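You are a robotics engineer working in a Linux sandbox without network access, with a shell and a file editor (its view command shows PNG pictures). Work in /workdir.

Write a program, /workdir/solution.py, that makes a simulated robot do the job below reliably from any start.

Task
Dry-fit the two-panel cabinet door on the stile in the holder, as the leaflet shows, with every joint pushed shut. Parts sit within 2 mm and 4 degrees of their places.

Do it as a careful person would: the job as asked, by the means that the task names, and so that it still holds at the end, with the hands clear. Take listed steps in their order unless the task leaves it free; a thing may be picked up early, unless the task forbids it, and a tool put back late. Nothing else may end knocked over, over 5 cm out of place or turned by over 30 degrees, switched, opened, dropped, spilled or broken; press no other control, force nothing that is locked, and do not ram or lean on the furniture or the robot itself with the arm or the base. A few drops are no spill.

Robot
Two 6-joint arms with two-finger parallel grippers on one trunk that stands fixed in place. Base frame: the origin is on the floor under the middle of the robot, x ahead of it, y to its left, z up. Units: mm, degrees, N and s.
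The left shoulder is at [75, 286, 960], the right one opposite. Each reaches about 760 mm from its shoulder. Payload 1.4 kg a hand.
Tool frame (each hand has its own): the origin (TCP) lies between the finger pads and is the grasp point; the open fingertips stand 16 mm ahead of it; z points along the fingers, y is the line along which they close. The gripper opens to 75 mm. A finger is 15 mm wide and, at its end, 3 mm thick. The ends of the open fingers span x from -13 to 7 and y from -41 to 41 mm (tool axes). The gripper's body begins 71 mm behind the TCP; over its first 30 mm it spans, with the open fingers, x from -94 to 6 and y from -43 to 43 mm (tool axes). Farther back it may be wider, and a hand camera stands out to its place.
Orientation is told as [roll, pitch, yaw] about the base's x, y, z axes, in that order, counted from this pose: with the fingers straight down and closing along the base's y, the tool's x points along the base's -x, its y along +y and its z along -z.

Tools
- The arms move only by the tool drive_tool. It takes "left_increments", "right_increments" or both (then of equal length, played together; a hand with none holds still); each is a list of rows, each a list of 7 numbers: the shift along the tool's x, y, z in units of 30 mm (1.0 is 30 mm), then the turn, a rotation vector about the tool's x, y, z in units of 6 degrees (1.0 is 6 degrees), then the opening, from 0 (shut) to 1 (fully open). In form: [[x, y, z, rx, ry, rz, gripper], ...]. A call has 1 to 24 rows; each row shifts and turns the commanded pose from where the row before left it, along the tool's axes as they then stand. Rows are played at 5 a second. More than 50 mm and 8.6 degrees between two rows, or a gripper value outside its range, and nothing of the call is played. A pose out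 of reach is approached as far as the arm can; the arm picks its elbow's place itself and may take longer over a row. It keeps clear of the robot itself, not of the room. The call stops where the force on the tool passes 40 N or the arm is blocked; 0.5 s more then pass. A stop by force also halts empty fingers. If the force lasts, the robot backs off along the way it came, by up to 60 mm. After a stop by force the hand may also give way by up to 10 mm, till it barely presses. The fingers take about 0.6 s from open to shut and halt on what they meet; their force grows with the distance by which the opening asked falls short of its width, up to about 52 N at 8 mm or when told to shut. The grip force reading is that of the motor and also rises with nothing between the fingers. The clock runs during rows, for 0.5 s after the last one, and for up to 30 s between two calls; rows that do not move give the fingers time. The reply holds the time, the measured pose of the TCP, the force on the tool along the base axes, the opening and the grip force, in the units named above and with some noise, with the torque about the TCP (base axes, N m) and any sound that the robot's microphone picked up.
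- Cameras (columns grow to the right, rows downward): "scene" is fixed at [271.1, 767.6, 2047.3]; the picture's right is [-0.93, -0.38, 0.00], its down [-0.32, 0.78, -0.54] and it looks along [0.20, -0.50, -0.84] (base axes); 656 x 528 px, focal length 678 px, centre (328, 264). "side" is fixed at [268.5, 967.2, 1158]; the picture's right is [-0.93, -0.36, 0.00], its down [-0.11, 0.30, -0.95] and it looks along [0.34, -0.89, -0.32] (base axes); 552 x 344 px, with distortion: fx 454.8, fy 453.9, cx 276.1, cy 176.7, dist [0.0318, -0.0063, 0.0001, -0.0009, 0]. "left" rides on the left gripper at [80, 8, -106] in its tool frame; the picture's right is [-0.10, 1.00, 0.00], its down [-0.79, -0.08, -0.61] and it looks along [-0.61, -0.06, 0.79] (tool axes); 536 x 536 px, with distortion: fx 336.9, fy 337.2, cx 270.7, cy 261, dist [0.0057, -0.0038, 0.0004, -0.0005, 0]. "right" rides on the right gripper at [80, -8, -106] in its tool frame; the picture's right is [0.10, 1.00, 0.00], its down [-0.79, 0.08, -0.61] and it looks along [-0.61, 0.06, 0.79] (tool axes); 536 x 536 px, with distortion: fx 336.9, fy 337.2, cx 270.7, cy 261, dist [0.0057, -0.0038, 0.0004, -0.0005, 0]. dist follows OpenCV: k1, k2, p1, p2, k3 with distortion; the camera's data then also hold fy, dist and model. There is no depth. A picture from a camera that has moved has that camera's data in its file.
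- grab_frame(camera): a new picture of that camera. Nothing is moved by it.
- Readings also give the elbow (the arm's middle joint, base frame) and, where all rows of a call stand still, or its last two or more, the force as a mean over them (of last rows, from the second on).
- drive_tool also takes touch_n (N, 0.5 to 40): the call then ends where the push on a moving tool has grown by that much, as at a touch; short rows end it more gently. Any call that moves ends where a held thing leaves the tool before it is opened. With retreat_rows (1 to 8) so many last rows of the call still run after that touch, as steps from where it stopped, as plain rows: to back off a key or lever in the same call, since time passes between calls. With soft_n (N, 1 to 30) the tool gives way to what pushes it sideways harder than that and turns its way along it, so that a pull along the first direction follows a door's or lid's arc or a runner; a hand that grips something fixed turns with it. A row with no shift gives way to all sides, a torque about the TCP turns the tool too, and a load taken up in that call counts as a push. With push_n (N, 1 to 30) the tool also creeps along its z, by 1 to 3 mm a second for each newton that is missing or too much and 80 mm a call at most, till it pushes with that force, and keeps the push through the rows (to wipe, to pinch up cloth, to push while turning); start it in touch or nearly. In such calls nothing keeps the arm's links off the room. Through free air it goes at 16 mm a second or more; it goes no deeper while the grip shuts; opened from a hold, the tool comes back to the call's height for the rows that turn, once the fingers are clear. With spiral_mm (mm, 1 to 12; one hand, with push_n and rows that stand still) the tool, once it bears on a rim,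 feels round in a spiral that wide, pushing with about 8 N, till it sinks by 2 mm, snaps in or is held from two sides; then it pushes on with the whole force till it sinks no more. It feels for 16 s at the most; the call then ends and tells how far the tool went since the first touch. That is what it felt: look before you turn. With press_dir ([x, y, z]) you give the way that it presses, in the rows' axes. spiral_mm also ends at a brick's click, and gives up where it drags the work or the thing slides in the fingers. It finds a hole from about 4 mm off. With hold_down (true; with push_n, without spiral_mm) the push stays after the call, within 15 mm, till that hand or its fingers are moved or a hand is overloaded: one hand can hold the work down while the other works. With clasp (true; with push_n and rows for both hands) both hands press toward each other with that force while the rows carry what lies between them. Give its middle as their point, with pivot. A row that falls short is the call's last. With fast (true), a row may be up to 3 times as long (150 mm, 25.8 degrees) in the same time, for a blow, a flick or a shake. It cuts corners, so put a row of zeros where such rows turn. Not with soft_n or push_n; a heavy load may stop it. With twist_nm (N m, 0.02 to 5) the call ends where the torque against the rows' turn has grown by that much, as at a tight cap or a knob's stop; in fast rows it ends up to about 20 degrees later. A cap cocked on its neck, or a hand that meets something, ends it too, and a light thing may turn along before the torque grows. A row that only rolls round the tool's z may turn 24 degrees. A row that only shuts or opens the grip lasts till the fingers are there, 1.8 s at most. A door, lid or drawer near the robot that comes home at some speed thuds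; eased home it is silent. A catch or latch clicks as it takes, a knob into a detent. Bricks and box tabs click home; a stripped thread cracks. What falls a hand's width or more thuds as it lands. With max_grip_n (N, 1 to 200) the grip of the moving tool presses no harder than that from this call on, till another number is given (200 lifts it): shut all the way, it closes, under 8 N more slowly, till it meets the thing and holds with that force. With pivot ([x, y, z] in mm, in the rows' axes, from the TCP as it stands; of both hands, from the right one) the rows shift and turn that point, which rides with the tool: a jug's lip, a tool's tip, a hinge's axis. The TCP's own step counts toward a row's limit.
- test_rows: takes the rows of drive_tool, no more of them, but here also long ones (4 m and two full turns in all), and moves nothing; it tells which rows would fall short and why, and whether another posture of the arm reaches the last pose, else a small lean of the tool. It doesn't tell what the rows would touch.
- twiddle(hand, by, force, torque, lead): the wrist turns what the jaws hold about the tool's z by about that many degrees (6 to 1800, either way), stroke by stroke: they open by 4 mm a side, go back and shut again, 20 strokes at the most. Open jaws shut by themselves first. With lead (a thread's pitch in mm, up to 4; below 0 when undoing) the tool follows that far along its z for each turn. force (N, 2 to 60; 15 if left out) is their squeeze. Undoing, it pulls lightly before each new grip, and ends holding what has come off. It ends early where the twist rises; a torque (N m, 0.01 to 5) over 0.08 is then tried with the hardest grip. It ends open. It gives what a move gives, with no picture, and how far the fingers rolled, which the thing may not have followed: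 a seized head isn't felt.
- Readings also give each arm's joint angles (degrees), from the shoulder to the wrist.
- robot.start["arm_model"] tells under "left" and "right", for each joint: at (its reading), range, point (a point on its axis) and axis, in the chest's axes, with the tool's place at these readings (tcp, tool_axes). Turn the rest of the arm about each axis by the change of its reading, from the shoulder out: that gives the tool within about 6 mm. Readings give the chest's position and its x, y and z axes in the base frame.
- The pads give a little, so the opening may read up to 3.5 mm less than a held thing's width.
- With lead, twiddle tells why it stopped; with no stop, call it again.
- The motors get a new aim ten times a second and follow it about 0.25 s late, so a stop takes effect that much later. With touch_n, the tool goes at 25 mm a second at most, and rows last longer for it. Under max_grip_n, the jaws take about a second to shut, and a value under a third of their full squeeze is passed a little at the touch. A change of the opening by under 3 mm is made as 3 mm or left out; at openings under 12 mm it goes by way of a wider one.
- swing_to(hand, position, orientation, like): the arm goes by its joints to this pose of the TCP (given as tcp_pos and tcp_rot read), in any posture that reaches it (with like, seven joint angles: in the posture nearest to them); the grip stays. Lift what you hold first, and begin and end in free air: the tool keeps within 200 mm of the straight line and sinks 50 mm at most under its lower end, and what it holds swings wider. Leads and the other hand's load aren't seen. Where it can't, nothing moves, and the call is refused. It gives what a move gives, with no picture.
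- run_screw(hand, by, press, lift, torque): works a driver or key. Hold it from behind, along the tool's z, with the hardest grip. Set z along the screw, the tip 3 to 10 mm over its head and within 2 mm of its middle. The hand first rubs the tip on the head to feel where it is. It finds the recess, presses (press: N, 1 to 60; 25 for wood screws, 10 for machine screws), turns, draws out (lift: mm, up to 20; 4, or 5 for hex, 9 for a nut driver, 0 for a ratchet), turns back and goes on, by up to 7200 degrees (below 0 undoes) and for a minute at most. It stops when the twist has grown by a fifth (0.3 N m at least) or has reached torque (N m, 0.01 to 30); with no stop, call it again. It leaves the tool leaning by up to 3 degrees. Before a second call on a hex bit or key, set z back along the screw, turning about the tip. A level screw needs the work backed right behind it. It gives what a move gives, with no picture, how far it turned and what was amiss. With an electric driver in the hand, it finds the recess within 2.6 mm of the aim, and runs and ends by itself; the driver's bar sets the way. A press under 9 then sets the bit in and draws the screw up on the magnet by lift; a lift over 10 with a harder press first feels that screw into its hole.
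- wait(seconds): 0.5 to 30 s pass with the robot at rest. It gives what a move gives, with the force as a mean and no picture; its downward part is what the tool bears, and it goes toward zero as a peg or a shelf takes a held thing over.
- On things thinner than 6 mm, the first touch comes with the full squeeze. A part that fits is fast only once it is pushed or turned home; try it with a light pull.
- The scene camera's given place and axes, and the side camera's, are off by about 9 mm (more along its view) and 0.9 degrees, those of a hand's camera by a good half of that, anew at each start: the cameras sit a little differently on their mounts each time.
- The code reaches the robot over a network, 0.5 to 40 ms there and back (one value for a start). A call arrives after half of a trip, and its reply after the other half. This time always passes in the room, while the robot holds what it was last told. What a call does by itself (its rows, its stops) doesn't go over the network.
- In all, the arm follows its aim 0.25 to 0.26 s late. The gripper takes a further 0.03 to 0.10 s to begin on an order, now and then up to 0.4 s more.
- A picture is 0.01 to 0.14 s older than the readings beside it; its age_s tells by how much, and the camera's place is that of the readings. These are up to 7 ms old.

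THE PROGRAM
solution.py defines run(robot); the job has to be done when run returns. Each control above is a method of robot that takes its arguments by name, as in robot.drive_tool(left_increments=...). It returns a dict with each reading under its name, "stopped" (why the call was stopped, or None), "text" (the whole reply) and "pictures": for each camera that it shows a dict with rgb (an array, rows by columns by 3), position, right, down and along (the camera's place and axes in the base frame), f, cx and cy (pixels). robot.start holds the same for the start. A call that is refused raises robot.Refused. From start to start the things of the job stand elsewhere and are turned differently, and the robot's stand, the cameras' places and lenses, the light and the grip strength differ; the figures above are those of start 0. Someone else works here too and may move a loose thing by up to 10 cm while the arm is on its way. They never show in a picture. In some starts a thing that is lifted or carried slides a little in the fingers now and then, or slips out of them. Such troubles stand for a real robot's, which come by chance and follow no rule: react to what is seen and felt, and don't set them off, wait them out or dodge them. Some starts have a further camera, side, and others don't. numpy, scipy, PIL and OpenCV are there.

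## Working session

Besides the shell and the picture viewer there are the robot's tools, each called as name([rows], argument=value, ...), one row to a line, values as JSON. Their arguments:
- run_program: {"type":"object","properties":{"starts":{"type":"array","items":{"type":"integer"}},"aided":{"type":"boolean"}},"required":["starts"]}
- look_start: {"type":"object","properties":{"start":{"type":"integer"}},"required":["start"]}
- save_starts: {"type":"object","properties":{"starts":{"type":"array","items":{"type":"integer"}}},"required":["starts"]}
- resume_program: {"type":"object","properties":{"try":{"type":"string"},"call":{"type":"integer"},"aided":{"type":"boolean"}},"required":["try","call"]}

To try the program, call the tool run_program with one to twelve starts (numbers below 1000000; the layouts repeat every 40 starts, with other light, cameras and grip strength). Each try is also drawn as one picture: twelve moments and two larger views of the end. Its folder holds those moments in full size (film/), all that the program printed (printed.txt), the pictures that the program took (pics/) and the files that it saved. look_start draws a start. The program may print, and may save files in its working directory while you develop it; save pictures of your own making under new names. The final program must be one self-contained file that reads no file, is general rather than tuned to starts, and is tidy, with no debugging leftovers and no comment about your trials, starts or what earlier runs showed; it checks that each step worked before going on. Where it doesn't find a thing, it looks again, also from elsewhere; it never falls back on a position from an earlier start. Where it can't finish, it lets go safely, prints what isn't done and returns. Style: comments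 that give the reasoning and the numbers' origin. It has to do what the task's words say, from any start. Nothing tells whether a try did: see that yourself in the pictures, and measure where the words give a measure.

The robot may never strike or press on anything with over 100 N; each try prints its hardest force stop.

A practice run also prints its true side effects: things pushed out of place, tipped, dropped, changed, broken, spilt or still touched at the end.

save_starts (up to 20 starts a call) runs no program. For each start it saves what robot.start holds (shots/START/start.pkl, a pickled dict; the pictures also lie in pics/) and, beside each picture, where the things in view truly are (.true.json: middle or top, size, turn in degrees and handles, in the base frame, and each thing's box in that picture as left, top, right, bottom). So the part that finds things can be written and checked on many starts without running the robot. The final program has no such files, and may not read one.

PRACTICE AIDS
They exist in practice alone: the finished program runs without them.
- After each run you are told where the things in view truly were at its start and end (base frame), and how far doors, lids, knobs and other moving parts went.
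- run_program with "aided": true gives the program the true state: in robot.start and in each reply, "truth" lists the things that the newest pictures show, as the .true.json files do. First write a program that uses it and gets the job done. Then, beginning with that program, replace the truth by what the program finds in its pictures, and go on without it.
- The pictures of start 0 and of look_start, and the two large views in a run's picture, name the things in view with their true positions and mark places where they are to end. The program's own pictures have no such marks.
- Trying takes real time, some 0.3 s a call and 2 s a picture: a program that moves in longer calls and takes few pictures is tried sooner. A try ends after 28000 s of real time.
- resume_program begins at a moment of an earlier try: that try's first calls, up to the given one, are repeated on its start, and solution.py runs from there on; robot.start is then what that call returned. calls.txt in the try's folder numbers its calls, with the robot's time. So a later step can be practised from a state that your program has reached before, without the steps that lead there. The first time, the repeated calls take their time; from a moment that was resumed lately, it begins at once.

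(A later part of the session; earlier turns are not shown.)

```bash
cd /workdir; cat src/g_cell.py
```

```text
# ---------------------------------------------------------------------------
# The work cell: what is known of the things, looking at them, and getting past them
# ---------------------------------------------------------------------------

SOFT = 0.5                              # less support than this: not seen where it was expected
GOOD = 0.68                             # with more support, no better place is looked for
ASKEW = 2.5                             # a rail that leans by more degrees has to be set upright
MIDDLE = np.array([575.0, 0])           # of where a holder can be that both arms reach
# Where an arm waits: beside its shoulder or, if it would there hide the bench, farther back.
PARKS = np.array([(-85, 0, 88, 80, 90, 0), (-140, 40, 50, 80, 90, 0)], float)


def tipped(T, axis, angle, centre=None):
    """Tool poses turned about an axis through their pinch, or through another centre."""
    R = exp6(np.concatenate([0 * axis * angle, axis * angle], -1))[..., :3, :3]
    centre = apply(T, PINCH) if centre is None else centre
    return pose(R, centre - (R @ centre[..., None])[..., 0]) @ T


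def squared(grasp):
    """The nearest grasp at which both pads lie flat on the part."""
    closing = grasp[:3, 1]
    axis = EYE[np.abs(closing).argmax()] * np.sign(closing[np.abs(closing).argmax()])
    grasp = tipped(grasp, unit(np.cross(closing, axis)), angle_between(closing, axis))
    return shift(*-axis * (axis @ grasp[:3, 3])) @ grasp


@functools.lru_cache(maxsize=8)
def zones(x, y, tall):
    """The room that the arms keep out of, for a holder at x and y."""
    # The robot's own trunk, other people's benches on both sides, odds and ends along the back.
    boxes = [((-150, -460, 0), (160, 460, 850)), ((x + 300, y - 650, 0), (x + 900, y + 650, 1500))] + [
        ((x - 300, y + side * 650, 0), (x + 500, y + side * 1400, 930)) for side in (-1, 1)]
    if tall:    # the leaflet stands behind the holder; the panels' stand may be nearer
        boxes += [((x + near, y - 650, 0), (x + 300, y + 650, top)) for near, top in ((40, 1010), (-100, 890))]
    return [Body("zone", block_shape(2 * half), shift(*middle))
            for middle, half in (bounds(corners(*box)) for box in boxes)]


class Cell:
    def __init__(self, robot):
        self.robot, self.bodies = robot, []
        self.left, self.right = self.arms = [Arm(robot, name) for name in ("left", "right")]
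        self.left.other, self.right.other = self.right, self.left
        self.rng = np.random.default_rng(1)
        self.holder, self.door = None, []       # door: the parts that are in their seats
        self.seats = []
        self.scene = None                       # the scene camera's pose, once known
        self.setbacks = 0                       # at the present step
        self.missing = kit()                    # groups of bodies whose place is not known
        self.mirages = []                       # names and places of finds that may have been false
        self.displaced = {}                     # where things stood that have to be put back
        eye = np.array(robot.start["pictures"]["scene"]["position"], float)
        sights = unit(np.column_stack(grid(range(350, 801, 50), range(-550, 551, 50), [TABLE])) - eye)
        for arm in self.arms:
            balls = arm.balls(PARKS[0]) - eye
            hidden = (norm(balls) ** 2 - (sights @ balls.T) ** 2 < (ARM_RADII + 10) ** 2).any(1)
            arm.parked = PARKS[int(hidden.mean() > 0.02)]

    @property
    def centre(self):
        return self.holder.T[:2, 3] if self.holder else MIDDLE

    @property
    def fixed(self):
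        return [self.holder, *self.door] if self.holder else []

    def group(self, body):
        """A body by itself, or a tray followed by all that stands in it."""
        tray = body.carrier or body
        return [tray] + [other for other in self.bodies if other.carrier is tray]

    def leaders(self):
        return [body for body in self.bodies if not body.carrier and body not in self.fixed]

    def lose(self, body):
        group = self.group(body)
        group[0].examined, group[0].jammed = False, 0
        for bodies in (self.bodies, self.door):
            bodies[:] = [other for other in bodies if other not in group]
        self.missing.append(group)

    def open_seats(self):
        return [seat for seat in self.seats if seat.part not in self.door]

    def seat(self, seat, part, flip):
        """From now on the part counts as a piece of the door, with the axes of its seat."""
        seat.part, part.T, part.examined = part, seat.snap(part.T @ inv(flip)), True
        self.door.append(part)

    def hand_with(self, part):
        return next((arm for arm in self.arms if arm.held is part), None)

    # -- looking

    def picture(self, camera):
        view = View(self.robot.grab_frame(camera=camera)["pictures"][camera])
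        view.screens = [arm.screen() for arm in self.arms]
        if camera == "scene":
            view.screens += TRUNK + self.left.link_screens() + self.right.link_screens()
        return view

    def view(self, arm):
        view = self.picture(arm.name)
        view.T = arm.tool() @ arm.mount
        return view

    def look(self, arms, freedoms=(), reach=12, views=None, least=SOFT, widths=(1,)):
        """Fits the hand cameras, and what the freedoms set free, to new pictures.

        While the fit is not good, the vital freedoms are widened by the next of the `widths`.
        Nothing is changed unless their bodies were found, or are out of sight.
        """
        views = views or [self.view(arm) for arm in arms]
        freed = [body for freedom in freedoms for body in freedom.members]
        vital, trials = [freedom.members for freedom in freedoms if freedom.vital], []
        for width in widths:
            cameras = [Freedom([view] + [arm.held] * bool(arm.held), view.T, arm.camera_doubt())
                       for arm, view in zip(arms, views)]
            widened = [Freedom(f.members, f.frame, f.spread * (width if f.vital else 1)) for f in freedoms]
            fit = Fit(views, list(dict.fromkeys(self.fixed + freed)), self.bodies, widened + cameras,
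                      reach * width ** 0.8)
            worst = min([fit.support()[0] * (fit.support()[1] > 8)] + [
                share for share, length in map(fit.support, vital) if length > 5])
            trials.append((fit.evidence(None) - 5 * np.log(width), worst, fit, fit.x, cameras))
            fit.place(0 * fit.x)
            if worst > GOOD:
                break
        _, worst, fit, x, cameras = max(trials, key=lambda trial: (trial[1] > least, trial[0]))
        fit.found = worst > least
        if not fit.found:
            return fit
        fit.place(x)
        for arm, view, camera in zip(arms, views, cameras):
            share, length = fit.support(self.fixed, view)
            if share > 0.6 and length > 60:
                arm.learn(view.T, fit.covariance(camera))
            arm.fix(view.T)
        for arm in self.arms:
            if arm.held:
                arm.grasp = inv(arm.held.T) @ arm.tool() if arm.held in freed else arm.grasp
        return fit

    def locate(self, arms, freedoms, reach=12, least=SOFT):
        """A look that has to succeed."""
        fit = self.look(arms, freedoms, reach, None, least, (1, 2, 4))
        if not fit.found:
            raise Setback(f"the {freedoms[0].members[0].name} is not where it should be")
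        return fit.views

    def resting(self, body, mm):
        """A loose thing can slide on the bench; so can a tray, with all that stands in it."""
        group = self.group(body)
        return Freedom(group, pose(EYE, group[0].T[:3, 3]), [mm, mm, 0.4, 0.3, 0.3, mm / 3])

    def loose(self, body, mm):
        """As above; besides, a part in a tray has 1.5 mm of play, and leans by up to 6 degrees."""
        return [self.resting(body, mm)] + [
            Freedom([part], part.T @ shift(z=8 - part.shape.half[2]),
                    [1, 0.4, 0.3, min(mm / 2, 4), 0.3, 0.3], vital=part is body)
            for part in self.group(body)[1:] if part is body or part.shape is PANEL]

    def lean(self, rail):
        """Of a rail on its tenon, in degrees toward the robot."""
        return log6(inv(self.door[0].T) @ rail.part.T @ inv(rail.offset))[3]

    def set_lean(self, rail, lean):
        rail.part.T = self.door[0].T @ about(22.5 * Z, rx(lean)) @ rail.offset

    def rocking(self):
        """The freedoms of the door so far, once the play in it is set back to its middle.

        It has about 1 mm along the holder. The rails right themselves, unless the panels' weight
        keeps them leaning.
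        """
        seated = [seat for seat in self.seats if seat.part in self.door]
        rails = [seat for seat in seated if seat.part.name == "rail"]
        offsets = [inv(seat.T) @ seat.snap(seat.part.T) for seat in seated]
        offsets[0] = offsets[0] @ shift(np.clip((inv(self.holder.T) @ self.door[0].T)[0, 3], -1.2, 1.2))
        leans = {rail: self.lean(rail) for rail in rails if abs(self.lean(rail)) > ASKEW}
        for seat, offset in zip(seated, offsets):
            seat.part.T = seat.T @ offset
            if seat in leans:
                self.set_lean(seat, leans[seat])
        freedoms = [Freedom(list(self.door), self.holder.T @ shift(z=-22.5),
                            [0.6, 0.25, 0.3, 0.4, 0.1, 0.08], vital=False)]
        groups = [[seat.part for seat in seated if seat is rail or seat.rails == [rail]]
                  for rail in rails] + [[seat.part] for seat in seated if len(seat.rails) > 1]
        for group in groups:
            foot = self.door[0].T @ shift((inv(self.door[0].T) @ group[0].T)[0, 3], 0, 22.5)
            freedoms.append(Freedom(group, foot, [0.5, 0.3, 0, 1.0, 0, 35 / group[0].shape.half[0]],
                                    vital=False))
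        if groups:
            freedoms.append(Freedom(sum(groups, []), self.door[0].T @ shift(z=22.5), [0, 0, 0, 2, 0, 0]))
        return freedoms

    @staticmethod
    def in_jaws(arm, mm=2.5, degrees=5.0):
        """A gripped part can slide along the pads and turn about the line of closing."""
        arm.grasp = squared(arm.grasp)
        arm.carry()
        return Freedom([arm.held], arm.tool() @ shift(*PINCH), [mm, 0.4, mm, 0.8, degrees, 0.8])

    # -- getting about

    def obstacles(self, *but):
        """While something tall is missing, all the room that it might take up is kept out of."""
        tall = any(body.shape is LEAFLET or body.shape is PANEL and body.carrier
                   for group in self.missing for body in group)
        return [body for body in self.bodies if body not in but] + zones(*self.centre, tall)

    def gaps(self, arm, q, opening=None, but=()):
        """How far the arm, and what it holds, stays clear of all else in these postures."""
        balls, other = arm.balls(q, opening), arm.other.balls()
        things = self.obstacles(arm.held, *but)
        gap = np.minimum(body_gap(balls, ARM_RADII, things),
                         ball_gap(balls, ARM_RADII, other, ARM_RADII))
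        if arm.held:
            kind = arm.held.kind
            part = apply(arm.tool(q) @ inv(arm.grasp), kind.balls)
            own = slice(len(HAND_BALLS), None)
            gap = np.minimum.reduce([
                gap, body_gap(part, kind.radii, things), ball_gap(part, kind.radii, other, ARM_RADII),
                ball_gap(part, kind.radii, balls[..., own, :], ARM_RADII[own])])
        return gap

    def route(self, arm, goal):
        """The shortest clear way over a few likely stops; its legs are only checked when needed."""
        ends = np.array([arm.q, goal])
        tools, end_gaps = arm.tool(ends), self.gaps(arm, ends)

        def clear(q):
            # The soft arm strays by about 10 mm on the way; near the ends less room must do.
            away = norm(arm.tool(q)[:, None, :3, 3] - tools[:, :3, 3])
            needed = np.minimum((end_gaps - 2 + 0.25 * away).min(1), 20 if arm.sightings else 45)
            return self.gaps(arm, q) > needed

        stops = [shift(back, 0, up) @ tools @ shift(z=out) for back, up, out in
                 ((0, 50, 0), (0, 0, -60), (-40, 110, 0), (-90, 60, 0), (-90, 190, 0))]
        stops, leeway = arm.solve(np.vstack(stops))
        stops = stops[leeway > 2]
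        for count in (0, 60, 200):
            share = self.rng.uniform(size=(count, 6))
            extra = ends[0] + share * (ends[1] - ends[0]) + self.rng.normal(size=(count, 6)) * 22
            nodes = np.clip(np.vstack([stops, extra - (0, 15, 0, 0, 0, 0)]), LOW + 4, HIGH - 4)
            nodes[:, 2] = np.maximum(nodes[:, 2], 22)
            nodes = np.vstack([ends, nodes[clear(nodes)]]) if len(nodes) else ends
            length = norm((nodes[:, None] - nodes) * (8, 8, 6, 4, 3, 2)) + 30
            checked = set()
            for _ in range(150):
                total, before = dijkstra(length, indices=1, return_predecessors=True)
                if np.isinf(total[0]):
                    break
                way = [0]
                while way[-1] != 1:
                    way.append(before[way[-1]])
                for a, b in set(zip(way, way[1:])) - checked:
                    leg = np.linspace(nodes[a], nodes[b], int(length[a, b] / 18) + 2)[1:-1]
                    if not clear(leg).all():
                        length[a, b] = length[b, a] = np.inf
                        break
                    checked.add((a, b))
                else:
                    return list(nodes[way[1:]])
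        raise NoWay(f"the {arm.name} arm finds no clear way")

    def travel(self, arm, T):
        arm.local = np.eye(4)
        arm.carry()
        goal, leeway = arm.solve(T)
        if leeway < -3:
            raise NoWay(f"the {arm.name} arm does not reach")
        arm.through(self.route(arm, np.clip(goal, LOW, HIGH)), 24 if arm.held else 32, free=True)

    def shut(self, arm):
        """Shuts an empty hand, where nothing can get between its fingers."""
        if self.gaps(arm, arm.q, 0) < 4:
            self.park(arm)
        arm.jaws(0)
        if arm.width > 4:
            arm.jaws(arm.width + 16)
            raise Setback(f"something is between the {arm.name} fingers")

    def park(self, arm):
        if norm(arm.q - arm.parked) > 12:
            arm.local = np.eye(4)
            self.travel(arm, arm.tool(arm.parked))

    def watch(self, arm, points, avoid=(), across=(), fresh=(), dips=(8, 22, 36, 50, 65),
              ranges=(190, 260, 340)):
        """Takes the arm's camera to where it sees the points, off the other arm's postures `avoid`.

        A line of sight at right angles to the ways `across` is preferred, and a posture unlike the
        postures `fresh`.
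        """
        middle = points.mean(0)
        heading, dip, spin, far = grid(range(-100, 101, 20), dips, range(-90, 91, 45), ranges)
        # The fingers fill the picture's lower half, so the points go 16 degrees above its middle.
        sight = rz(heading) @ ry(dip)
        upside_down = np.array([[0, 0, 1], [1, 0, 0], [0, 1, 0]])
        cameras = pose(sight @ upside_down @ rz(spin) @ rx(-16),
                       middle - far[:, None] * sight[..., 0])
        q, leeway = arm.solve(cameras @ inv(arm.mount))
        cost = far / 200 + np.abs(spin) / 400 + norm(q - arm.q) / 400
        for way in across:
            cost += 1.5 * np.abs(sight[..., 0] @ way)
        for posture in fresh:
            cost += 3 * np.exp(-(norm(q - posture) / 60) ** 2)
        index = np.flatnonzero(leeway > 10)
        index = index[self.gaps(arm, q[index]) > (22 if arm.sightings else 55)]
        other, screens = arm.other, [arm.other.screen()]
        walls = [body for body in self.fixed if not overlaps(points, [body])]
        for posture in avoid:
            index = index[ball_gap(arm.balls(q[index]), ARM_RADII, *other.laden(posture, OPEN)) > 30]
            screens = [Body("hand", screens[0].shape, other.tool(posture))]
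        local = apply(inv(cameras), points)
        slope = local[..., :2] / np.maximum(local[..., 2:], 1)
        seen = (np.abs(slope) < 0.72).all(2) & (slope[..., 1] < -0.05)
        index = index[np.argsort((cost - 5 * seen.mean(1))[index])][:120]
        for i in index:
            seen[i] &= first_hit(cameras[i, :3, 3], points, screens + walls) > 1
        for i in index[np.argsort((cost - 5 * seen.mean(1))[index])][:15:3]:
            with contextlib.suppress(NoWay):
                return self.travel(arm, cameras[i] @ inv(arm.mount))
        raise NoWay(f"the {arm.name} arm finds no place to look from")

    def attend(self, arm, poses, points, swaying=False):
        """Brings the arm to the first of its poses, with the other hand watching from the side.

        Where something `swaying` has to be met, what counts most is to see across the door.
        """
        # The robot also keeps the aims of a hard push clear of the other arm.
        q, _ = arm.solve(np.array(poses))
        pushing = q[-1] + arm.lead(q[-1], -Z * min(35, LONGEST_LEAD / arm.give(q[-1])))
        sight = (poses[0] @ arm.mount)[:3, 2]
        watch = functools.partial(self.watch, arm.other, points, [pushing, (pushing + q[-1]) / 2, *q],
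                                  [2 * X, sight / 2] if swaying else [sight])
        try:
            watch()
            self.travel(arm, poses[0])
        except NoWay as e:
            say('NOWAY', e)
            with contextlib.suppress(NoWay):
                self.park(arm.other)
            self.travel(arm, poses[0])
            with contextlib.suppress(NoWay):
                watch()

    # -- the cameras on the hands

    def find_fingers(self, arm):
        """Locates the camera on its mount from the fingertips, seen dark against the wall."""
        for pitch, heading in ((78, -10), (88, -35), (70, 10), (95, 0)):
            self.travel(arm, pose(rz(heading * arm.side) @ ry(-pitch) @ DOWN,
                                  (450, 300 * arm.side, 1120)))
            mounts = []
            for opening in (45, OPEN):
                arm.jaws(opening)
                mounts.append(mount_from_tips(self.picture(arm.name), arm.side, opening))
            if np.abs(log6(inv(mounts[0]) @ mounts[1])).max() < 1.5:
                arm.mount, arm.mounted = mounts[1], True
                return
        raise Setback(f"the {arm.name} camera does not show its fingertips")


def mount_from_tips(view, side, width):
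    """The camera's pose in the tool's frame that puts both fingertips where the picture has them."""
    view.T = nominal = camera_mount(side)
    tips = np.array([(FINGERTIP + width / 2 * Y) * (1, sign, 1) for sign in (-1, 1)])
    seen = []
    for tip in tips:
        # A window round the tip, enlarged five times and turned so that the tip points up.
        at, beside = view.project(np.array([tip, tip + Y]))
        right = unit(beside - at)
        up = np.array([right[1], -right[0]])
        v, u = np.mgrid[-45:45:0.2, -45:45:0.2]
        where = (at + u[..., None] * right - v[..., None] * up).astype(np.float32)
        grey = cv2.remap(view.channels[..., 0], where, None, cv2.INTER_CUBIC)
        dark = grey < (np.percentile(grey, 3) + np.percentile(grey, 60)) / 2
        top = np.argmax(dark.any(1))
        seen.append(where[top, int(np.flatnonzero(dark[top:top + 7].any(0)).mean()) if dark.any()
                          else 0])

    def misses(x):
        view.T = nominal @ exp6([*x[:3], 0, 0, x[3]])
        return np.append((view.project(tips) - seen).ravel(), x[3] / 5)

    misses(least_squares(misses, np.zeros(4)).x)
    return view.T
```

```bash
cd /workdir; cat src/k_finding.py
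```

```text
# ---------------------------------------------------------------------------
# Finding things anywhere on the bench
# ---------------------------------------------------------------------------

BENCH = np.array([(-275, -640), (400, 640)])        # the bench top, measured from the holder
WORKTOP = np.array([(-275, -620), (270, 620)])      # that part of it where an arm can get at things
REACHED = np.array([(-175, -250), (175, 250)])      # where a holder can be, measured from MIDDLE
SURE, LIKELY = 0.55, 0.38                           # true finds have a merit of 0.5 to 0.9
MOUNTING = np.array([9, 9, 15, 0.9, 0.9, 0.9])      # how far the scene camera is off its data
GROOVE_SHADE = 0.9                                  # grooves show darker than this, grain lighter
UNKNOWN = 0.35                                      # the share of any colour where nothing is seen


def ramp(value, low, high):
    return np.clip((value - low) / (high - low), 0, 1)


def materials(view, centre):
    """How much each pixel looks like each material. The grey bench sets the white balance."""
    rgb = cv2.GaussianBlur(view.rgb.astype(np.float32), (0, 0), 1.0) + 1
    spots = np.column_stack(grid(range(-200, 300, 10), range(-560, 561, 10), [TABLE])) + (*centre, 0)
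    u, v = view.project(spots[view.shows(spots)]).astype(int).T
    samples = rgb[v, u][np.argsort(rgb[v, u].sum(1))]
    clipped = ramp(rgb.max(2), 225, 250)                # overexposed wood turns white
    rgb /= np.median(samples[len(samples) // 10:len(samples) * 6 // 10], axis=0)
    light, (r, g, b) = rgb.mean(2), np.moveaxis(rgb / rgb.sum(2, keepdims=True), 2, 0)
    # Against the bench, r - b is 0.06 to 0.2 for wood and over 0.26 for the stained panels.
    orange, red = ramp(r - b, 0.21, 0.27), ramp(r - g, 0.32, 0.4)
    wood = ramp(r - b + 0.05 * clipped, 0.035, 0.075) * (1 - orange)
    return {"wood": wood * ramp(light, 1.1, 1.9),
            "beech": ramp(r - b + 0.05 * clipped, 0.06, 0.1) * ramp(light, 1.3, 2.0),
            "brown": wood * (1 - ramp(light, 1.9, 2.4)), "orange": orange * (1 - red),
            "white": (1 - ramp(r - b, 0.1, 0.16)) * ramp(light, 1.6, 2.4)}


def sample(view, image, points):
    """The image's values where the points are seen (... x n x 3)."""
    uv = view.project(points.astype(np.float32)).astype(np.float32).reshape(-1, points.shape[-2], 2)
    values = [cv2.remap(image, uv[at:at + 30000], None, cv2.INTER_NEAREST, borderValue=UNKNOWN)
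              for at in range(0, len(uv), 30000)]
    return np.concatenate(values).reshape(points.shape[:-1])


def carried(group, motion):
    """Copies of a group of bodies, moved; the first carries the others."""
    copies = [copy.copy(body) for body in group]
    for body in copies:
        body.T, body.carrier = motion @ body.T, None if body is copies[0] else copies[0]
    return copies


def surface(body):
    """Points spread over a body's top, or over its face if it is a sheet."""
    points = np.column_stack(grid(*[np.linspace(-0.75, 0.75, 3 + int(h / 60)) * h
                                    for h in body.shape.half])) + body.shape.middle
    if body.shape is LEAFLET:
        points[:, 1] = 0.57 * points[:, 2] - 96
    points = apply(body.T, points)
    if body.shape is not LEAFLET and body.carrier is None:
        points[:, 2] = apply(body.T, body.shape.hulls[0])[:, 2].max()
    elif body.carrier:
        points = points[points[:, 2] > points[:, 2].mean() + 1]
    return np.unique(points.round(), axis=0)


class Search:
    """Looks through one picture. What known bodies cover counts neither for nor against a find."""

    def __init__(self, cell, view):
        self.cell, self.view = cell, view
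        self.colours = materials(view, cell.centre)

    def uncovered(self, but=()):
        covered = np.zeros(self.view.rgb.shape[:2], np.uint8)
        for body in self.cell.bodies + self.view.screens:
            for hull in body.shape.hulls if body not in but else ():
                points = apply(body.T, hull)
                if (apply(inv(self.view.T), points)[:, 2] > 5).all():
                    cv2.fillConvexPoly(covered, cv2.convexHull(
                        self.view.project(points).round().astype(np.int32)), 1)
        return {name: np.where(covered, UNKNOWN, image) for name, image in self.colours.items()}

    def filling(self, colours, group, places):
        """How well the bodies' own colours fill them, with the group shifted to each place."""
        return np.mean([sample(self.view, colours[body.shape.colour], surface(body) + places[:, None])
                        .mean(1) for body in group], 0)

    def guesses(self, colours, group, count):
        """The likeliest places for a group: its colours lie inside its outline, and not outside."""
        view, found, kept = copy.copy(self.view), [], []
        view.screens, size = [], norm(group[0].shape.half[:2] if group[0].shape is LEAFLET
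                                      else group[0].shape.half)
        step = np.clip(size / 12, 3, 12)
        area = self.cell.centre + {HOLDER: REACHED, LEAFLET: BENCH}.get(group[0].shape, WORKTOP)
        places = np.column_stack(grid(*(np.arange(*ends, step) for ends in area.T), [0]))
        middle = sample(view, cv2.dilate(colours[group[-1].shape.colour], np.ones((9, 9))),
                        (places + group[0].T[:3, 3] + Z * group[0].shape.middle[2])[:, None])
        places = places[(middle[:, 0] >= UNKNOWN) | (len(group) > 1)]
        eye, sight = view.T[:3, 3], view.T[:3, 2]
        ahead = (eye + sight * (TABLE - eye[2]) / min(sight[2], -0.3)) * (1, 1, 0)
        lopsided = norm(sum(body.T[:2, 3] for body in group)) > 12      # a tray that is partly empty
        for yaw in np.arange(-180, 180 * lopsided, min(step / size / DEG, 15)) if len(places) else ():
            turned = carried(group, pose(rz(yaw)))
            filled = self.filling(colours, turned, places)
            index = np.argsort(-filled)[:1500]
            near, score = places[index], filled[index] / 2
            probe = carried(turned, shift(*ahead))
            for body in probe:
                edges = Edges(view, body, probe)
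                index = np.flatnonzero(edges.outline)
                index = index[::len(index) // 36 + 1]
                for sign in (1, -1) if len(index) else ():
                    points = edges.P[index] - ahead - sign * 0.75 * step * unit(edges.rate[index])
                    score += sign / len(probe) * sample(view, colours[body.shape.colour],
                                                        points + near[:, None]).mean(1)
            found += [(score[i], *near[i, :2], yaw) for i in np.argsort(-score)[:60]]
        for _, x, y, yaw in sorted(found, reverse=True):
            if len(kept) < count and all(np.hypot(x - a, y - b) + abs(np.sin((yaw - c) * DEG)) * size
                                         > 2 * step for a, b, c in kept):
                kept.append((x, y, yaw))
                yield carried(group, pose(rz(yaw), (x, y, 0)))

    def likeness(self, colours, group):
        """Near 1 if a group's colours fill it and, for a loose part, do not go on past its ends."""
        lead, spill = group[0], 0
        if isinstance(lead, Part):
            line = np.outer((8, 14, 20, 26) + lead.shape.half.max(), EYE[lead.shape.half.argmax()])
            spill = sample(self.view, colours[lead.shape.colour], apply(lead.T, [line, -line])).mean(1)
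        return np.sqrt(self.filling(colours, group, 0 * EYE)[0]) * (1 - ramp(np.max(spill), 0.6, 1) / 3)

    def merit(self, group, colours, mm=6):
        """Fits a group to the picture; near 1 if all its edges and its colours are there."""
        lead = group[0]
        # Until the holder is found, the camera's own error goes into the bench's height and tilt.
        level = [mm / 6, 0.3, 0.3] if self.cell.holder else [12, 1.5, 1.5]
        freedom = Freedom(group, pose(EYE, lead.T[:3, 3]),
                          [mm, mm, *level, min(mm, 9) / norm(lead.shape.half) / DEG])
        scene = list(dict.fromkeys(self.cell.bodies + group))
        share, length = Fit([self.view], group, scene, [freedom], mm).support()
        return share * length / (length + 2) * self.likeness(colours, group)

    def gone(self, group):
        """Whether a group should show in the picture, and does not."""
        points, eye = surface(group[0]), self.view.T[:3, 3]
        others = [body for body in self.cell.bodies if body not in group] + self.view.screens
        if (self.view.shows(points) & (first_hit(eye, points, others) > 1)).mean() < 0.6:
            return False
        before = [body.T for body in group]
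        merit = self.merit(group, self.uncovered(group), 5 if group[0].examined else 12)
        moved = norm(before[0][:3, 3] - group[0].T[:3, 3])
        if merit < 0.5 or moved > 4: say('still', group[0].name, '%.2f' % merit, moved.round())
        if group[0].examined and moved < 8:     # what the hands' cameras told is more exact
            for body, T in zip(group, before):
                body.T = T
        else:
            group[0].examined = False
        return merit < 0.75 * LIKELY

    def best(self, group):
        """The merit of the group's likeliest place, in any of its stances, and a copy of it there."""
        colours, cell = self.uncovered(), self.cell
        lead = group[0]
        rivals = [(self.merit(guess, colours, max(6, norm(lead.shape.half) / 12)), guess)
                  for stance in stances(group)
                  for guess in self.guesses(colours, stance, 4 if cell.holder else 12)]
        rivals = [(merit, guess) for merit, guess in rivals if not overlaps(core(guess[0]), cell.bodies) and (
            not isinstance(lead, Part) or abs(at_rest(cell, guess[0]) - guess[0].T)[2, 3] < 7)]
        # A part may also be in the seat that is next to be filled, or have dropped back into its tray.
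        places = [(seat.T, None) for seat in cell.open_seats()[:1] if seat.kind.shape is lead.shape]
        if isinstance(lead, Part) and lead.home and lead.home[0] in cell.bodies:
            places.append((lead.home[0].T @ lead.home[1], lead.home[0]))
        for T, tray in places:
            guess = [Body(lead.name, lead.shape, T, tray)]
            if not overlaps(core(guess[0]), [body for body in cell.bodies if body.shape is lead.shape]):
                rivals.append((self.merit(guess, self.uncovered([tray, cell.holder]), 1.5), guess))
        # A find that a close look has not borne out is trusted less the next time.
        rivals = [(merit - 0.12 * sum(name == lead.name and norm(place - guess[0].T[:3, 3]) < 30
                                      for name, place in cell.mirages), guess) for merit, guess in rivals]
        merit, found = max(rivals, key=lambda rival: rival[0], default=(0, None))
        say('find', group[0].name, '%.2f' % merit, found and log6(found[0].T))
        return merit, found


def find(cell, group, pictures, allowance=0.0):
    """Goes through the pictures until one shows the group for sure; else the best find must do.

    Returns the view in which it was found, or None.
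    """
    best, found, view = LIKELY - allowance, [], None
    for search in pictures:
        merit, guess = search.best(group)
        if merit > best:
            best, found, view = merit, guess, search.view
        if best > SURE - allowance:
            break
    if found:
        for body, twin in zip(group, found):
            body.T = twin.T
        group[0].carrier = found[0].carrier
        cell.bodies += group
        cell.missing[:] = [other for other in cell.missing if other[0] is not group[0]]
    return view


def stances(group):
    """The ways in which a group can rest, each placed at the origin.

    A stile may also be on the holder's plate, or have toppled onto its blocks.
    """
    lead = group[0]
    if not isinstance(lead, Part):
        return [carried(group, shift(z=lead.T[2, 3]) @ inv(lead.T))]
    ways = [(rx(90), 0), (EYE, 0)] + {STILE: [(rx(90), PLATE), (EYE, PLATE), (rx(90), PLATE + BLOCKS)],
                                      PANEL: []}.get(lead.shape, [(ry(90), 0)])
    return [[Body(lead.name, lead.shape, pose(R, Z * (TABLE + up + np.abs(R[2]) @ lead.shape.half)))]
            for R, up in ways]


def core(body):
    axis = body.shape.half.argmax()
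    return apply(body.T, body.shape.middle
                 + np.outer(np.linspace(-0.8, 0.8, 20), EYE[axis] * body.shape.half))


def at_rest(cell, body):
    """The body's pose when it is set down on the bench, or on the holder if it is over that."""
    along, across, _ = np.abs(apply(inv(cell.holder.T), core(body))).T
    height = TABLE + PLATE * ((along < HOLDER.half[0]) & (across < HOLDER.half[1])).any()
    if abs(body.T[2, 1]) > 0.7 and ((np.abs(along - 110) < 30) & (across < 34)).any():
        height += BLOCKS                # lying flat, it does not fit between them
    return shift(z=height + np.abs(body.T[2, :3]) @ body.shape.half - body.T[2, 3]) @ body.T


def scene_view(cell):
    """A picture from the scene camera, which is first set right against what is well known."""
    for arm in cell.arms:
        cell.park(arm)
    view = cell.picture("scene")
    known = [body for body in cell.bodies if (body.carrier or body).examined]
    share = 1.0 if cell.scene is None else 0.5
    view.T = view.T if cell.scene is None else cell.scene
    if known:
        fit = Fit([view], known, cell.bodies, [Freedom([view], view.T, share * MOUNTING)], 25 * share)
        if fit.support()[0] < 0.4:
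            fit.place(0 * fit.x)
        cell.scene = view.T
    return view


def searches(cell):
    """One picture after the other: the hands' cameras look where the scene camera is not enough."""
    yield Search(cell, scene_view(cell))
    for x, y in ((110, 0), (-90, 0), (-90, 300), (200, 300), (-90, -330), (150, -330)):
        arm = cell.right if y < 0 else cell.left
        with contextlib.suppress(Setback):
            cell.park(arm.other)
            calibrate(cell, arm)
            points = (*cell.centre, TABLE) + corners((x - 90, y - 130, 0), (x + 90, y + 130, 0))
            cell.watch(arm, points, dips=(40, 52, 64), ranges=(340, 420, 500))
            views = [cell.view(arm)]
            if cell.holder:
                cell.look([arm], views=views)
            yield Search(cell, views[0])


def survey(cell):
    """Checks that everything is still where it was, searches for what is not, and examines that."""
    def needed(group):
        return group[-1].shape not in (BLOCK, STAND) or group[0] in cell.displaced

    def size(body):
        return norm(body.shape.half)

    for _ in range(3):
        pictures, = itertools.tee(searches(cell), 1)    # each copy of this begins at the first one
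        first = next(copy.copy(pictures))
        for body in cell.leaders():
            if not (body.jammed and body.examined) and first.gone(cell.group(body)):
                cell.lose(body)
        # Big things come first, as a small one may look like a piece of a big one.
        for group in sorted(cell.missing, key=lambda group: -size(group[0])):
            find(cell, group, copy.copy(pictures) if needed(group) else [first])
        for arm in cell.arms:
            calibrate(cell, arm)
        for body in sorted(cell.leaders(), key=lambda body: body.T[1, 3]):
            if not body.examined and body.shape is not LEAFLET:
                examine(cell, body)
        lacking = [group[0] for group in cell.missing if needed(group)]
        if not lacking:
            return
    for body in cell.leaders():
        if isinstance(body, Part) and size(body) < max(map(size, lacking)):
            cell.lose(body)
    del cell.mirages[::2]
    raise Setback("not found: " + ", ".join(body.name for body in lacking))


def find_holder(cell):
    """All else is measured from the holder, so an error in its place does no harm."""
    cell.holder, cell.scene, cell.bodies = None, None, []
    holder = Body("holder", HOLDER, shift(z=TABLE + 34.5))
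    view = find(cell, [holder], searches(cell), 0.05)
    if not view:
        raise Setback("the holder is not found")
    # It stands level on the bench; that it seems not to is the camera's error.
    level = pose(rz(log6(holder.T)[5]), (*holder.T[:2, 3], TABLE + 34.5))
    view.T, holder.T = level @ inv(holder.T) @ view.T, level
    Fit([view], [holder], [holder], [on_bench(holder, 30, 3), Freedom([view], view.T, MOUNTING)], 6)
    cell.holder, cell.seats, holder.examined = holder, seats(holder), True
    cell.mirages.append((holder.name, holder.T[:3, 3]))


def calibrate(cell, arm):
    """Learns where the arm's camera and fingers truly are, from five views of the holder."""
    postures = []
    if not arm.mounted:
        cell.park(arm.other)
        cell.find_fingers(arm)
    while cell.holder and len(arm.sightings) < 5:
        cell.park(arm.other)
        if len(postures) == 10:
            raise Setback(f"the {arm.name} camera does not find the holder")
        cell.watch(arm, apply(cell.holder.T, np.outer((-150, -50, 50, 150), X)), fresh=postures,
                   ranges=(190, 260, 340, 420))
        postures.append(arm.q)
        cell.look([arm], [], 30 if arm.sightings else 70)


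def groove_contrast(cell, views, part):
    """Above zero if a part's only groove is on the face where it is thought to be, else below.

    A face's middle is compared with its rims, which works in the shade too, where edges fade.
    """
    half, total = part.shape.half, 0
    along, out = (X, Z) if part.shape is STILE else (Z, X)
    for view, side in itertools.product(views, (1, -1)):
        line = np.outer(np.linspace(-0.85, 0.85, 40), along * half) + side * out * half
        strips = apply(part.T, line + np.outer((-6.8, 6.8, -2, 0, 2), Y)[:, None])
        eye, (a, b) = view.T[:3, 3], view.project(strips[:2])
        seen = np.abs((unit(np.gradient(a, axis=0)) * (b - a)[:, ::-1]) @ (1, -1)) > 7     # pixels wide
        for strip in strips[:2]:
            seen &= (view.shows(strip) & (first_hit(eye, strip, cell.bodies) > 1)
                     & (first_hit(eye, strip, view.screens, 2) > 1))
        if seen.sum() > 10:
            light = np.median(sample(view, view.channels[..., 0], strips[:, seen]), 1)
            total += side * (GROOVE_SHADE - light[2:].min() / light[:2].mean())
            say('groove', part.name, side, seen.sum(), light, '%.2f' % (light[2:].min() / light[:2].mean()))
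    return total


def rivals(cell, part):
    """All the ways in which a part that was seen from afar may truly lie, with their freedoms."""
    axis = part.shape.half.argmax()
    kinds = (NARROW_KIND, WIDE_KIND) if part.name == "rail" else (part.kind,)
    start = part.T
    for kind, roll in itertools.product(kinds, range(0, 360, 30)):
        rolled = start @ pose(turn(axis, roll))
        if roll < 180 or kind in (STILE_KIND, NARROW_KIND):
            part.kind, part.T = kind, rolled
            if roll % 90 == 0:
                part.T = at_rest(cell, part)
                yield cell.resting(part, 5), 1.0
            # It may also be propped up on something, which is less likely.
            part.T = rolled
            yield Freedom([part], rolled, [5, 5, 5, *(3 + 6 * EYE[axis])]), 0.93


def examine(cell, body):
    """A close look from the side shows just how a thing lies, and which face has the grooves."""
    group, postures, single = cell.group(body), [], isinstance(body, Part)
    found, grooved = body.T[:3, 3], 0 * Z       # the way that the groove faces, summed over the views
    arms = sorted(cell.arms, key=lambda arm: -arm.side * (body.T[1, 3] - cell.holder.T[1, 3]))
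    # Seen from above, a groove's lit wall looks like the wood beside it.
    low = (24, 32) if single else (40, 52)
    for arm, dips in ((arms[0], low), (arms[0], (36, 48)), (arms[1], low), (arms[0], (44, 60))):
        cell.park(arm.other)
        try:
            cell.watch(arm, np.vstack([apply(b.T, b.shape.vertices) for b in group]), fresh=postures,
                       across=[body.T[:3, body.shape.half.argmax()] * single], dips=dips,
                       ranges=(220, 280, 350, 420))
        except Setback:
            continue
        postures.append(arm.q)
        views = [cell.view(arm)]
        cell.look([arm], views=views)
        fit = Fit(views, group, cell.bodies, cell.loose(body, 12), 45)
        (share, length), clear = fit.support(), True
        if single:
            results = []
            for freedom, likelihood in rivals(cell, body):
                trial = Fit(views, group, cell.bodies, [freedom], 14)
                results.append((trial.evidence(group) * likelihood, trial.support(), body.kind, body.T))
            evidence, (share, length), body.kind, body.T = max(results, key=lambda result: result[0])
            margin = min(evidence - e for e, _, kind, T in results
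                         if kind is not body.kind or abs(T[:3, 1] @ body.T[:3, 1]) < 0.77)
            clear = margin > 0.02 * evidence + 1
            if body.kind.lopsided:
                out = body.T[:3, 2 if body.shape is STILE else 0]
                grooved = grooved + groove_contrast(cell, views, body) * out
                body.T = body.T if grooved @ out >= 0 else body.T @ TWIST
                clear &= abs(grooved @ out) > 0.06 or dips[0] > 40
            say('   ', 'ev %.0f margin %.1f' % (evidence, margin), body.shape.half)
        search = Search(cell, views[0])
        likeness = search.likeness(search.uncovered(group), group)
        say('examine', body.name, arm.name, 'share %.2f/%d like %.2f' % (share, length, likeness), log6(body.T)); show(views, group, cell.bodies)
        if (share * likeness < (0.6 if single else 0.4)     # the trays are dark, so their edges are faint
                or length < norm(body.shape.half) / 2
                or overlaps(core(body), [other for other in cell.bodies if other not in group])):
            fit.place(0 * fit.x)
        elif clear:
            body.examined = True
            return
    cell.mirages.append((body.name, found))
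    cell.lose(body)
```

```bash
cd /workdir; cat src/e_arm.py
```

```text
# ---------------------------------------------------------------------------
# One arm: where it truly is, and how to make its soft joints go where they should
# ---------------------------------------------------------------------------

# The joints act like springs to their aims (N m a degree) and trail them by their friction
# (degrees); both follow from the torques and lags that the readings show.
STIFFNESS = np.array([80, 80, 80, 10, 10, 10]) * DEG
FRICTION = np.array([0.15, 0.42, 0.12, 0.1, 0.15, 0.15])
# Weights that the motors do not allow for may hang at these points: the link, then x, y and z.
BURDENS = np.array([(1, 0, 0, 200), (2, -60, 0, 200), (3, 0, 0, 74), (6, 0, 0, 0), (6, -90, 0, -100),
                    (6, 50, 40, -100), (6, 50, -40, -100)])
# How far the readings may be off: six joint zeros, the shoulder's pose, the tool's pose.
DOUBT = np.array([1.5, 1.5, 1.5, 4, 2, 2, 25, 22, 10, 1, 1, 1.2, 1.5, 1.5, 1.5, 0.6, 0.6, 0.6])
WOBBLE = np.array([1.0, 1.0, 1.0, 0.25, 0.25, 0.25])     # what that model leaves unexplained
LONGEST_LEAD = 215.0                    # with its aim 240 mm ahead, the arm counts as blocked


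class Setback(Exception):
    """A step went wrong in a way that a fresh look and another attempt may mend."""


class NoWay(Setback):
    """A move could not be planned; nothing has moved."""


class Arm:
    def __init__(self, robot, name):
        self.robot, self.name, self.side = robot, name, 1 if name == "left" else -1
        self.mount, self.mounted = camera_mount(self.side), False      # whether that was measured
        self.error, self.doubt, self.sightings = np.zeros(18), np.diag(DOUBT), []
        self.local = np.eye(4)          # what the newest picture adds to the model
        # Why the joints lag: the burdens (N), each joint's friction and the rest (degrees).
        self.causes = np.concatenate([np.zeros(7), FRICTION, np.zeros(6)])
        self.cause_doubt = np.diag(np.concatenate([np.full(7, 1.5), FRICTION / 2, np.full(6, 0.15)]) ** 2)
        self.opening, self.squeeze = OPEN, 200
        self.held = self.grasp = None   # the part in the jaws, and the tool's pose in its frame
        self.gripped = 0.0              # the part's width between the jaws
        self.failures = 0               # setbacks with the present grasp
        self.adrift = True              # whether the robot may aim elsewhere than `aim`
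        self.other = self.parked = None     # the other arm, and the posture in which this one waits
        self.read(robot.start)
        self.aim = self.q

    def read(self, reply):
        def get(key):
            return np.array(reply[f"{self.name}_{key}"], float)

        roll, pitch, yaw = get("tcp_rot")
        joints = np.delete(get("joint angles"), 2)
        # The pose is told more finely than the angles, but is ambiguous near a stretched arm.
        fine, _ = inverse(self.side, pose(rz(yaw) @ ry(pitch) @ rx(roll) @ DOWN, get("tcp_pos")))
        self.q = fine if np.abs(fine - joints).max() < 0.5 else joints
        self.width, self.force = float(get("grip_width")), get("wrist_force")
        self.carry()

    def slipped(self):
        return self.held and self.width < self.gripped - 4.5

    def carry(self):
        if self.held:
            self.held.T = self.tool() @ inv(self.grasp)

    # -- where the arm is

    def model(self, q, error):
        return (exp6(error[..., 6:12]) @ forward(self.side, q + error[..., :6])
                @ exp6(error[..., 12:]))

    def tool(self, q=None):
        return self.local @ self.model(self.q if q is None else q, self.error)

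    def solve(self, T):
        """The readings at which the tool is truly at T, and the leeway (mm) left to the limits."""
        T = inv(self.local @ exp6(self.error[6:12])) @ T @ inv(exp6(self.error[12:]))
        q, stretch = inverse(self.side, T)
        q = q - self.error[:6]
        return q, np.minimum(stretch, 2 * np.minimum(q - LOW, HIGH - q).min(-1))

    def balls(self, q=None, opening=None):
        q = self.q if q is None else q
        base = self.local @ exp6(self.error[6:12])
        frames = links(self.side, q + self.error[:6])
        rest = np.stack([apply(base @ frames[int(n)], p) for n, *p, _ in LINK_BALLS], -2)
        hand = hand_centres(self.tool(q), self.width if opening is None else opening)
        return np.concatenate([hand, rest], -2)

    def laden(self, q, opening):
        """The balls of the arm and of what it holds, and their radii."""
        if not self.held:
            return self.balls(q, opening), ARM_RADII
        kind = self.held.kind
        return (np.vstack([self.balls(q, opening), apply(self.tool(q) @ inv(self.grasp), kind.balls)]),
                np.concatenate([ARM_RADII, kind.radii]))

    def screen(self):
        return Body("hand", hand_shape(round(self.width)), self.tool())

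    def link_screens(self):
        frames = [exp6(self.error[6:12]) @ frame for frame in links(self.side, self.q + self.error[:6])]
        return [Body("link", shape, frames[number]) for number, shape in LINK_SCREENS]

    def camera_doubt(self):
        """The spread of the camera's pose, in its own frame."""
        camera = self.model(self.q, self.error) @ self.mount
        moved = self.model(self.q, self.error + 0.01 * self.doubt.T) @ self.mount
        spread = log6(inv(camera) @ moved).T / 0.01
        return np.linalg.cholesky(spread @ spread.T + np.diag(WOBBLE ** 2))

    def learn(self, camera, covariance):
        """Refits the model to all sightings of the camera's true pose, this one included."""
        weight = np.linalg.inv(np.linalg.cholesky(covariance + np.diag(WOBBLE ** 2)))
        self.sightings = self.sightings[:8] + self.sightings[8:][-50:] + [(self.q, camera, weight)]
        q, seen, weights = map(np.array, zip(*self.sightings))

        def misses(error):
            off = log6(inv(self.model(q, error[..., None, :]) @ self.mount) @ seen)
            return (weights @ off[..., None])[..., 0]

        for _ in range(3):
            miss = misses(self.error)
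            J = ((misses(self.error + np.diag(0.01 * DOUBT)) - miss) / 0.01).reshape(18, -1).T
            trust = np.repeat(1 / (1 + (miss ** 2).sum(1) / 30), 6)[:, None]
            H = J.T @ (trust * J) + np.eye(18)
            step = np.linalg.solve(H, (trust * J).T @ miss.ravel() + self.error / DOUBT)
            self.error = self.error - DOUBT * step
        self.doubt = DOUBT[:, None] * np.linalg.cholesky(np.linalg.inv(H))

    def fix(self, camera):
        self.local = camera @ inv(self.model(self.q, self.error) @ self.mount)

    # -- moving

    def play(self, aims, **options):
        """Sends the joints' aims as rows. After a stop the robot aims at where it stands."""
        aims = np.vstack([self.aim, aims])
        poses = forward(self.side, aims)
        steps = log6(inv(poses[:-1]) @ poses[1:])
        pieces = np.maximum(norm(steps[:, :3]) / 48, norm(steps[:, 3:]) / 8.2).astype(int) + 1
        aims = np.vstack([np.linspace(a, b, n + 1)[1:] for a, b, n in zip(aims, aims[1:], pieces)])
        poses = forward(self.side, np.vstack([self.aim, aims[:24]]))
        steps = log6(inv(poses[:-1]) @ poses[1:]) / (30, 30, 30, 6, 6, 6)
        rows = np.column_stack([steps, np.full(len(steps), self.opening / OPEN)])
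        try:
            reply = self.robot.drive_tool(**{f"{self.name}_increments": rows.tolist()}, **options)
        except self.robot.Refused as refusal:
            raise Setback(f"the {self.name} arm refused to move: {refusal}") from None
        self.aim = aims[:24][-1]
        self.read(reply)
        self.other.read(reply)
        if reply["stopped"]:
            self.aim, self.adrift = self.q, False
            raise Setback(f"the {self.name} arm was stopped: {reply['stopped']}")
        self.adrift |= "out of reach" in reply["text"]
        if len(aims) > 24:
            self.play(aims[24:], **options)

    def anchor(self):
        """Rows only tell steps, so the robot is told in full the pose that it aims at."""
        T = forward(self.side, self.q)
        with warnings.catch_warnings():
            warnings.simplefilter("ignore")
            angles = Rotation.from_matrix(T[:3, :3] @ DOWN).as_euler("xyz", degrees=True)
        with contextlib.suppress(self.robot.Refused):
            reply = self.robot.swing_to(hand=self.name, position=T[:3, 3].tolist(),
                                        orientation=angles.tolist())
            self.aim, self.adrift = self.q, False
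            self.read(reply)

    def glide(self, aims, speed=30.0, rest=1):
        """Through the given aims at up to `speed` mm a row, starting and ending gently."""
        aims = np.vstack([self.aim, np.clip(aims, LOWEST, HIGHEST)])
        fine = np.vstack([np.linspace(a, b, 8, endpoint=False) for a, b in zip(aims, aims[1:])]
                         + [aims[-1]])
        poses = forward(self.side, fine)
        steps = log6(inv(poses[:-1]) @ poses[1:])
        length = np.maximum(norm(steps[:, :3]), 5 * norm(steps[:, 3:])) / speed
        way = np.concatenate([[0], np.cumsum(length + 1e-9)])
        count = int(np.ceil(way[-1] + min(2.0, way[-1])))
        pace = np.minimum(np.minimum(np.arange(count), np.arange(count)[::-1]) + 1, 3)
        marks = np.cumsum(pace) / pace.sum() * way[-1]
        rows = np.column_stack([np.interp(marks, way, column) for column in fine.T])
        self.play(np.vstack([rows] + [rows[-1]] * rest))

    def lead(self, q, force, point=PINCH):
        """How far the aims must be ahead of the joints to exert a force at a point of the tool."""
        q = q + self.error[:6]
        return torques(self.side, q, apply(forward(self.side, q), point), force) / STIFFNESS

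    def lags(self, q, travel):
        """What each cause adds to the joints' lag, when they have just travelled to q."""
        frames = np.array(links(self.side, q))[BURDENS[:, 0]]
        points = apply(frames, BURDENS[:, None, 1:])[:, 0]
        sags = torques(self.side, q, points, Z) * (np.arange(6) <= BURDENS[:, :1]) / STIFFNESS
        return np.hstack([sags.T, np.diag(np.tanh(travel / 0.15)), np.eye(6)])

    def aim_for(self, q, travel=np.zeros(6)):
        """The aims at which the joints come to rest at q, in free air."""
        load = self.lead(q, Z * self.held.kind.weight, inv(self.grasp)[:3, 3]) if self.held else 0
        return q + self.lags(q, travel) @ self.causes + load

    def learn_lag(self, q, travel):
        """A Kalman step on what the joints have fallen short of q; wild misses count little."""
        H, miss = self.lags(q, travel), q - self.q
        P = self.cause_doubt + np.diag([0] * 13 + [0.03 ** 2] * 6)
        # The robot's own solution for the joints is a millimetre or so off, more than that when
        # it is put in degrees of a stretched arm.
        slack = inverse(self.side, pose(EYE, 1.5 * EYE) @ forward(self.side, q))[0] - q
        S = H @ P @ H.T + np.diag((0.7 * FRICTION) ** 2) + slack.T @ slack
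        gain = P @ H.T @ np.linalg.inv(S) / (1 + miss @ np.linalg.solve(S, miss) / 40)
        self.causes, self.cause_doubt = self.causes + gain @ miss, P - gain @ H @ P

    def give(self, q):
        """How many mm the aim has to go down for each newton of a push, in a stack of postures."""
        ahead = self.tool(q[..., None, :] + np.eye(6))[..., 2, 3] - self.tool(q)[..., None, 2, 3]
        return (ahead ** 2 / DEG / 1000 / STIFFNESS).sum(-1)

    def through(self, path, speed=30.0, free=False, force=0 * Z, point=PINCH):
        """Takes the joints through a path of readings, bearing with a force on what they meet.

        If the path ends in `free` air, it teaches how the joints lag.
        """
        travels = np.diff([self.q, *path], axis=0)
        self.glide([self.aim_for(q, travel) + self.lead(q, force, point)
                    for q, travel in zip(path, travels)], speed)
        if free and self.adrift:
            self.anchor()
            self.glide([self.aim_for(path[-1])])
        elif free:
            log_lag(self, path[-1], travels[-1])
            self.learn_lag(path[-1], travels[-1])

    def straight(self, T):
        """The readings along a straight line from here to T."""
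        start = self.tool()
        way = log6(inv(start) @ T)
        count = int(max(norm(way[:3]) / 12, norm(way[3:]) / 4)) + 1
        path, leeway = self.solve(start @ exp6(np.linspace(0, way, count + 1)[1:]))
        if leeway.min() < -3:
            raise NoWay(f"the {self.name} arm does not reach")
        return list(path)

    def move(self, T, speed=12.0, **options):
        self.through(self.straight(T), speed, **options)

    def settle(self, T, within=1.2, tries=4, points=(PINCH,), free=True):
        """Moves to T and nudges until some points of the tool are there: the joints stick and slip."""
        self.move(T, 12 if free else 3, free=free)
        goal, _ = self.solve(T)  # dev
        for attempt in range(tries):
            miss = norm((apply(self.tool(), points) - apply(T, points)) * (1, 1, 0.5)).max()
            if miss < within:
                break
            if miss > 6: say('FAR', attempt, self.name, log6(inv(T) @ self.tool()), goal - self.q, self.force)
            if miss > 8 and attempt > 1:
                raise Setback(f"something holds the {self.name} arm back")
            nudge = exp6(0.8 * log6(inv(self.tool()) @ T))
            before = self.q  # dev
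            self.glide([inverse(self.side, forward(self.side, self.aim) @ nudge)[0]])
            log_lag(self, goal, self.q - before, 'nudge')

    def shove(self, travel, force, point=PINCH, aside=0 * Z, sway=1.0):
        """Pushes down through a point of the tool, on something that may give by `travel`.

        The push swings round the vertical, as the joints' friction would else cant the part;
        `sway` scales that swing across the door.
        """
        q, _ = self.solve(shift(z=-np.linspace(0, travel, 24)) @ self.tool())
        give = self.give(q[-1])
        force = min(force, LONGEST_LEAD / give)
        ramp = int(force * give / 40) + 1
        down = np.interp(range(24), (-1, ramp, 22 - ramp, 22), (0, force, force, 2))
        swing = np.interp(range(24), (ramp - 1, 20 - ramp, 22 - ramp), (0, 1, 0))[:, None]
        circle = rz(65 * np.arange(24))[..., 0] * (sway, 1, 0)
        forces = swing * (min(force / 3, 2 + force / 12) * circle + aside) - np.outer(down, Z)
        with contextlib.suppress(Setback):
            self.play(np.clip(q + self.aim_for(q[-1]) - q[-1] + self.lead(q[-1], forces, point),
                              LOWEST, HIGHEST))
        self.relax(-Z, point)

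    def relax(self, force=0 * Z, point=PINCH):
        self.glide([self.aim_for(self.q) + self.lead(self.q, force, point)])

    def jaws(self, opening, squeeze=200):
        self.opening, options = float(np.clip(opening, 0, OPEN)), {}
        if squeeze != self.squeeze:
            self.squeeze = options["max_grip_n"] = squeeze
        self.play([self.aim] * 3, **options)
```

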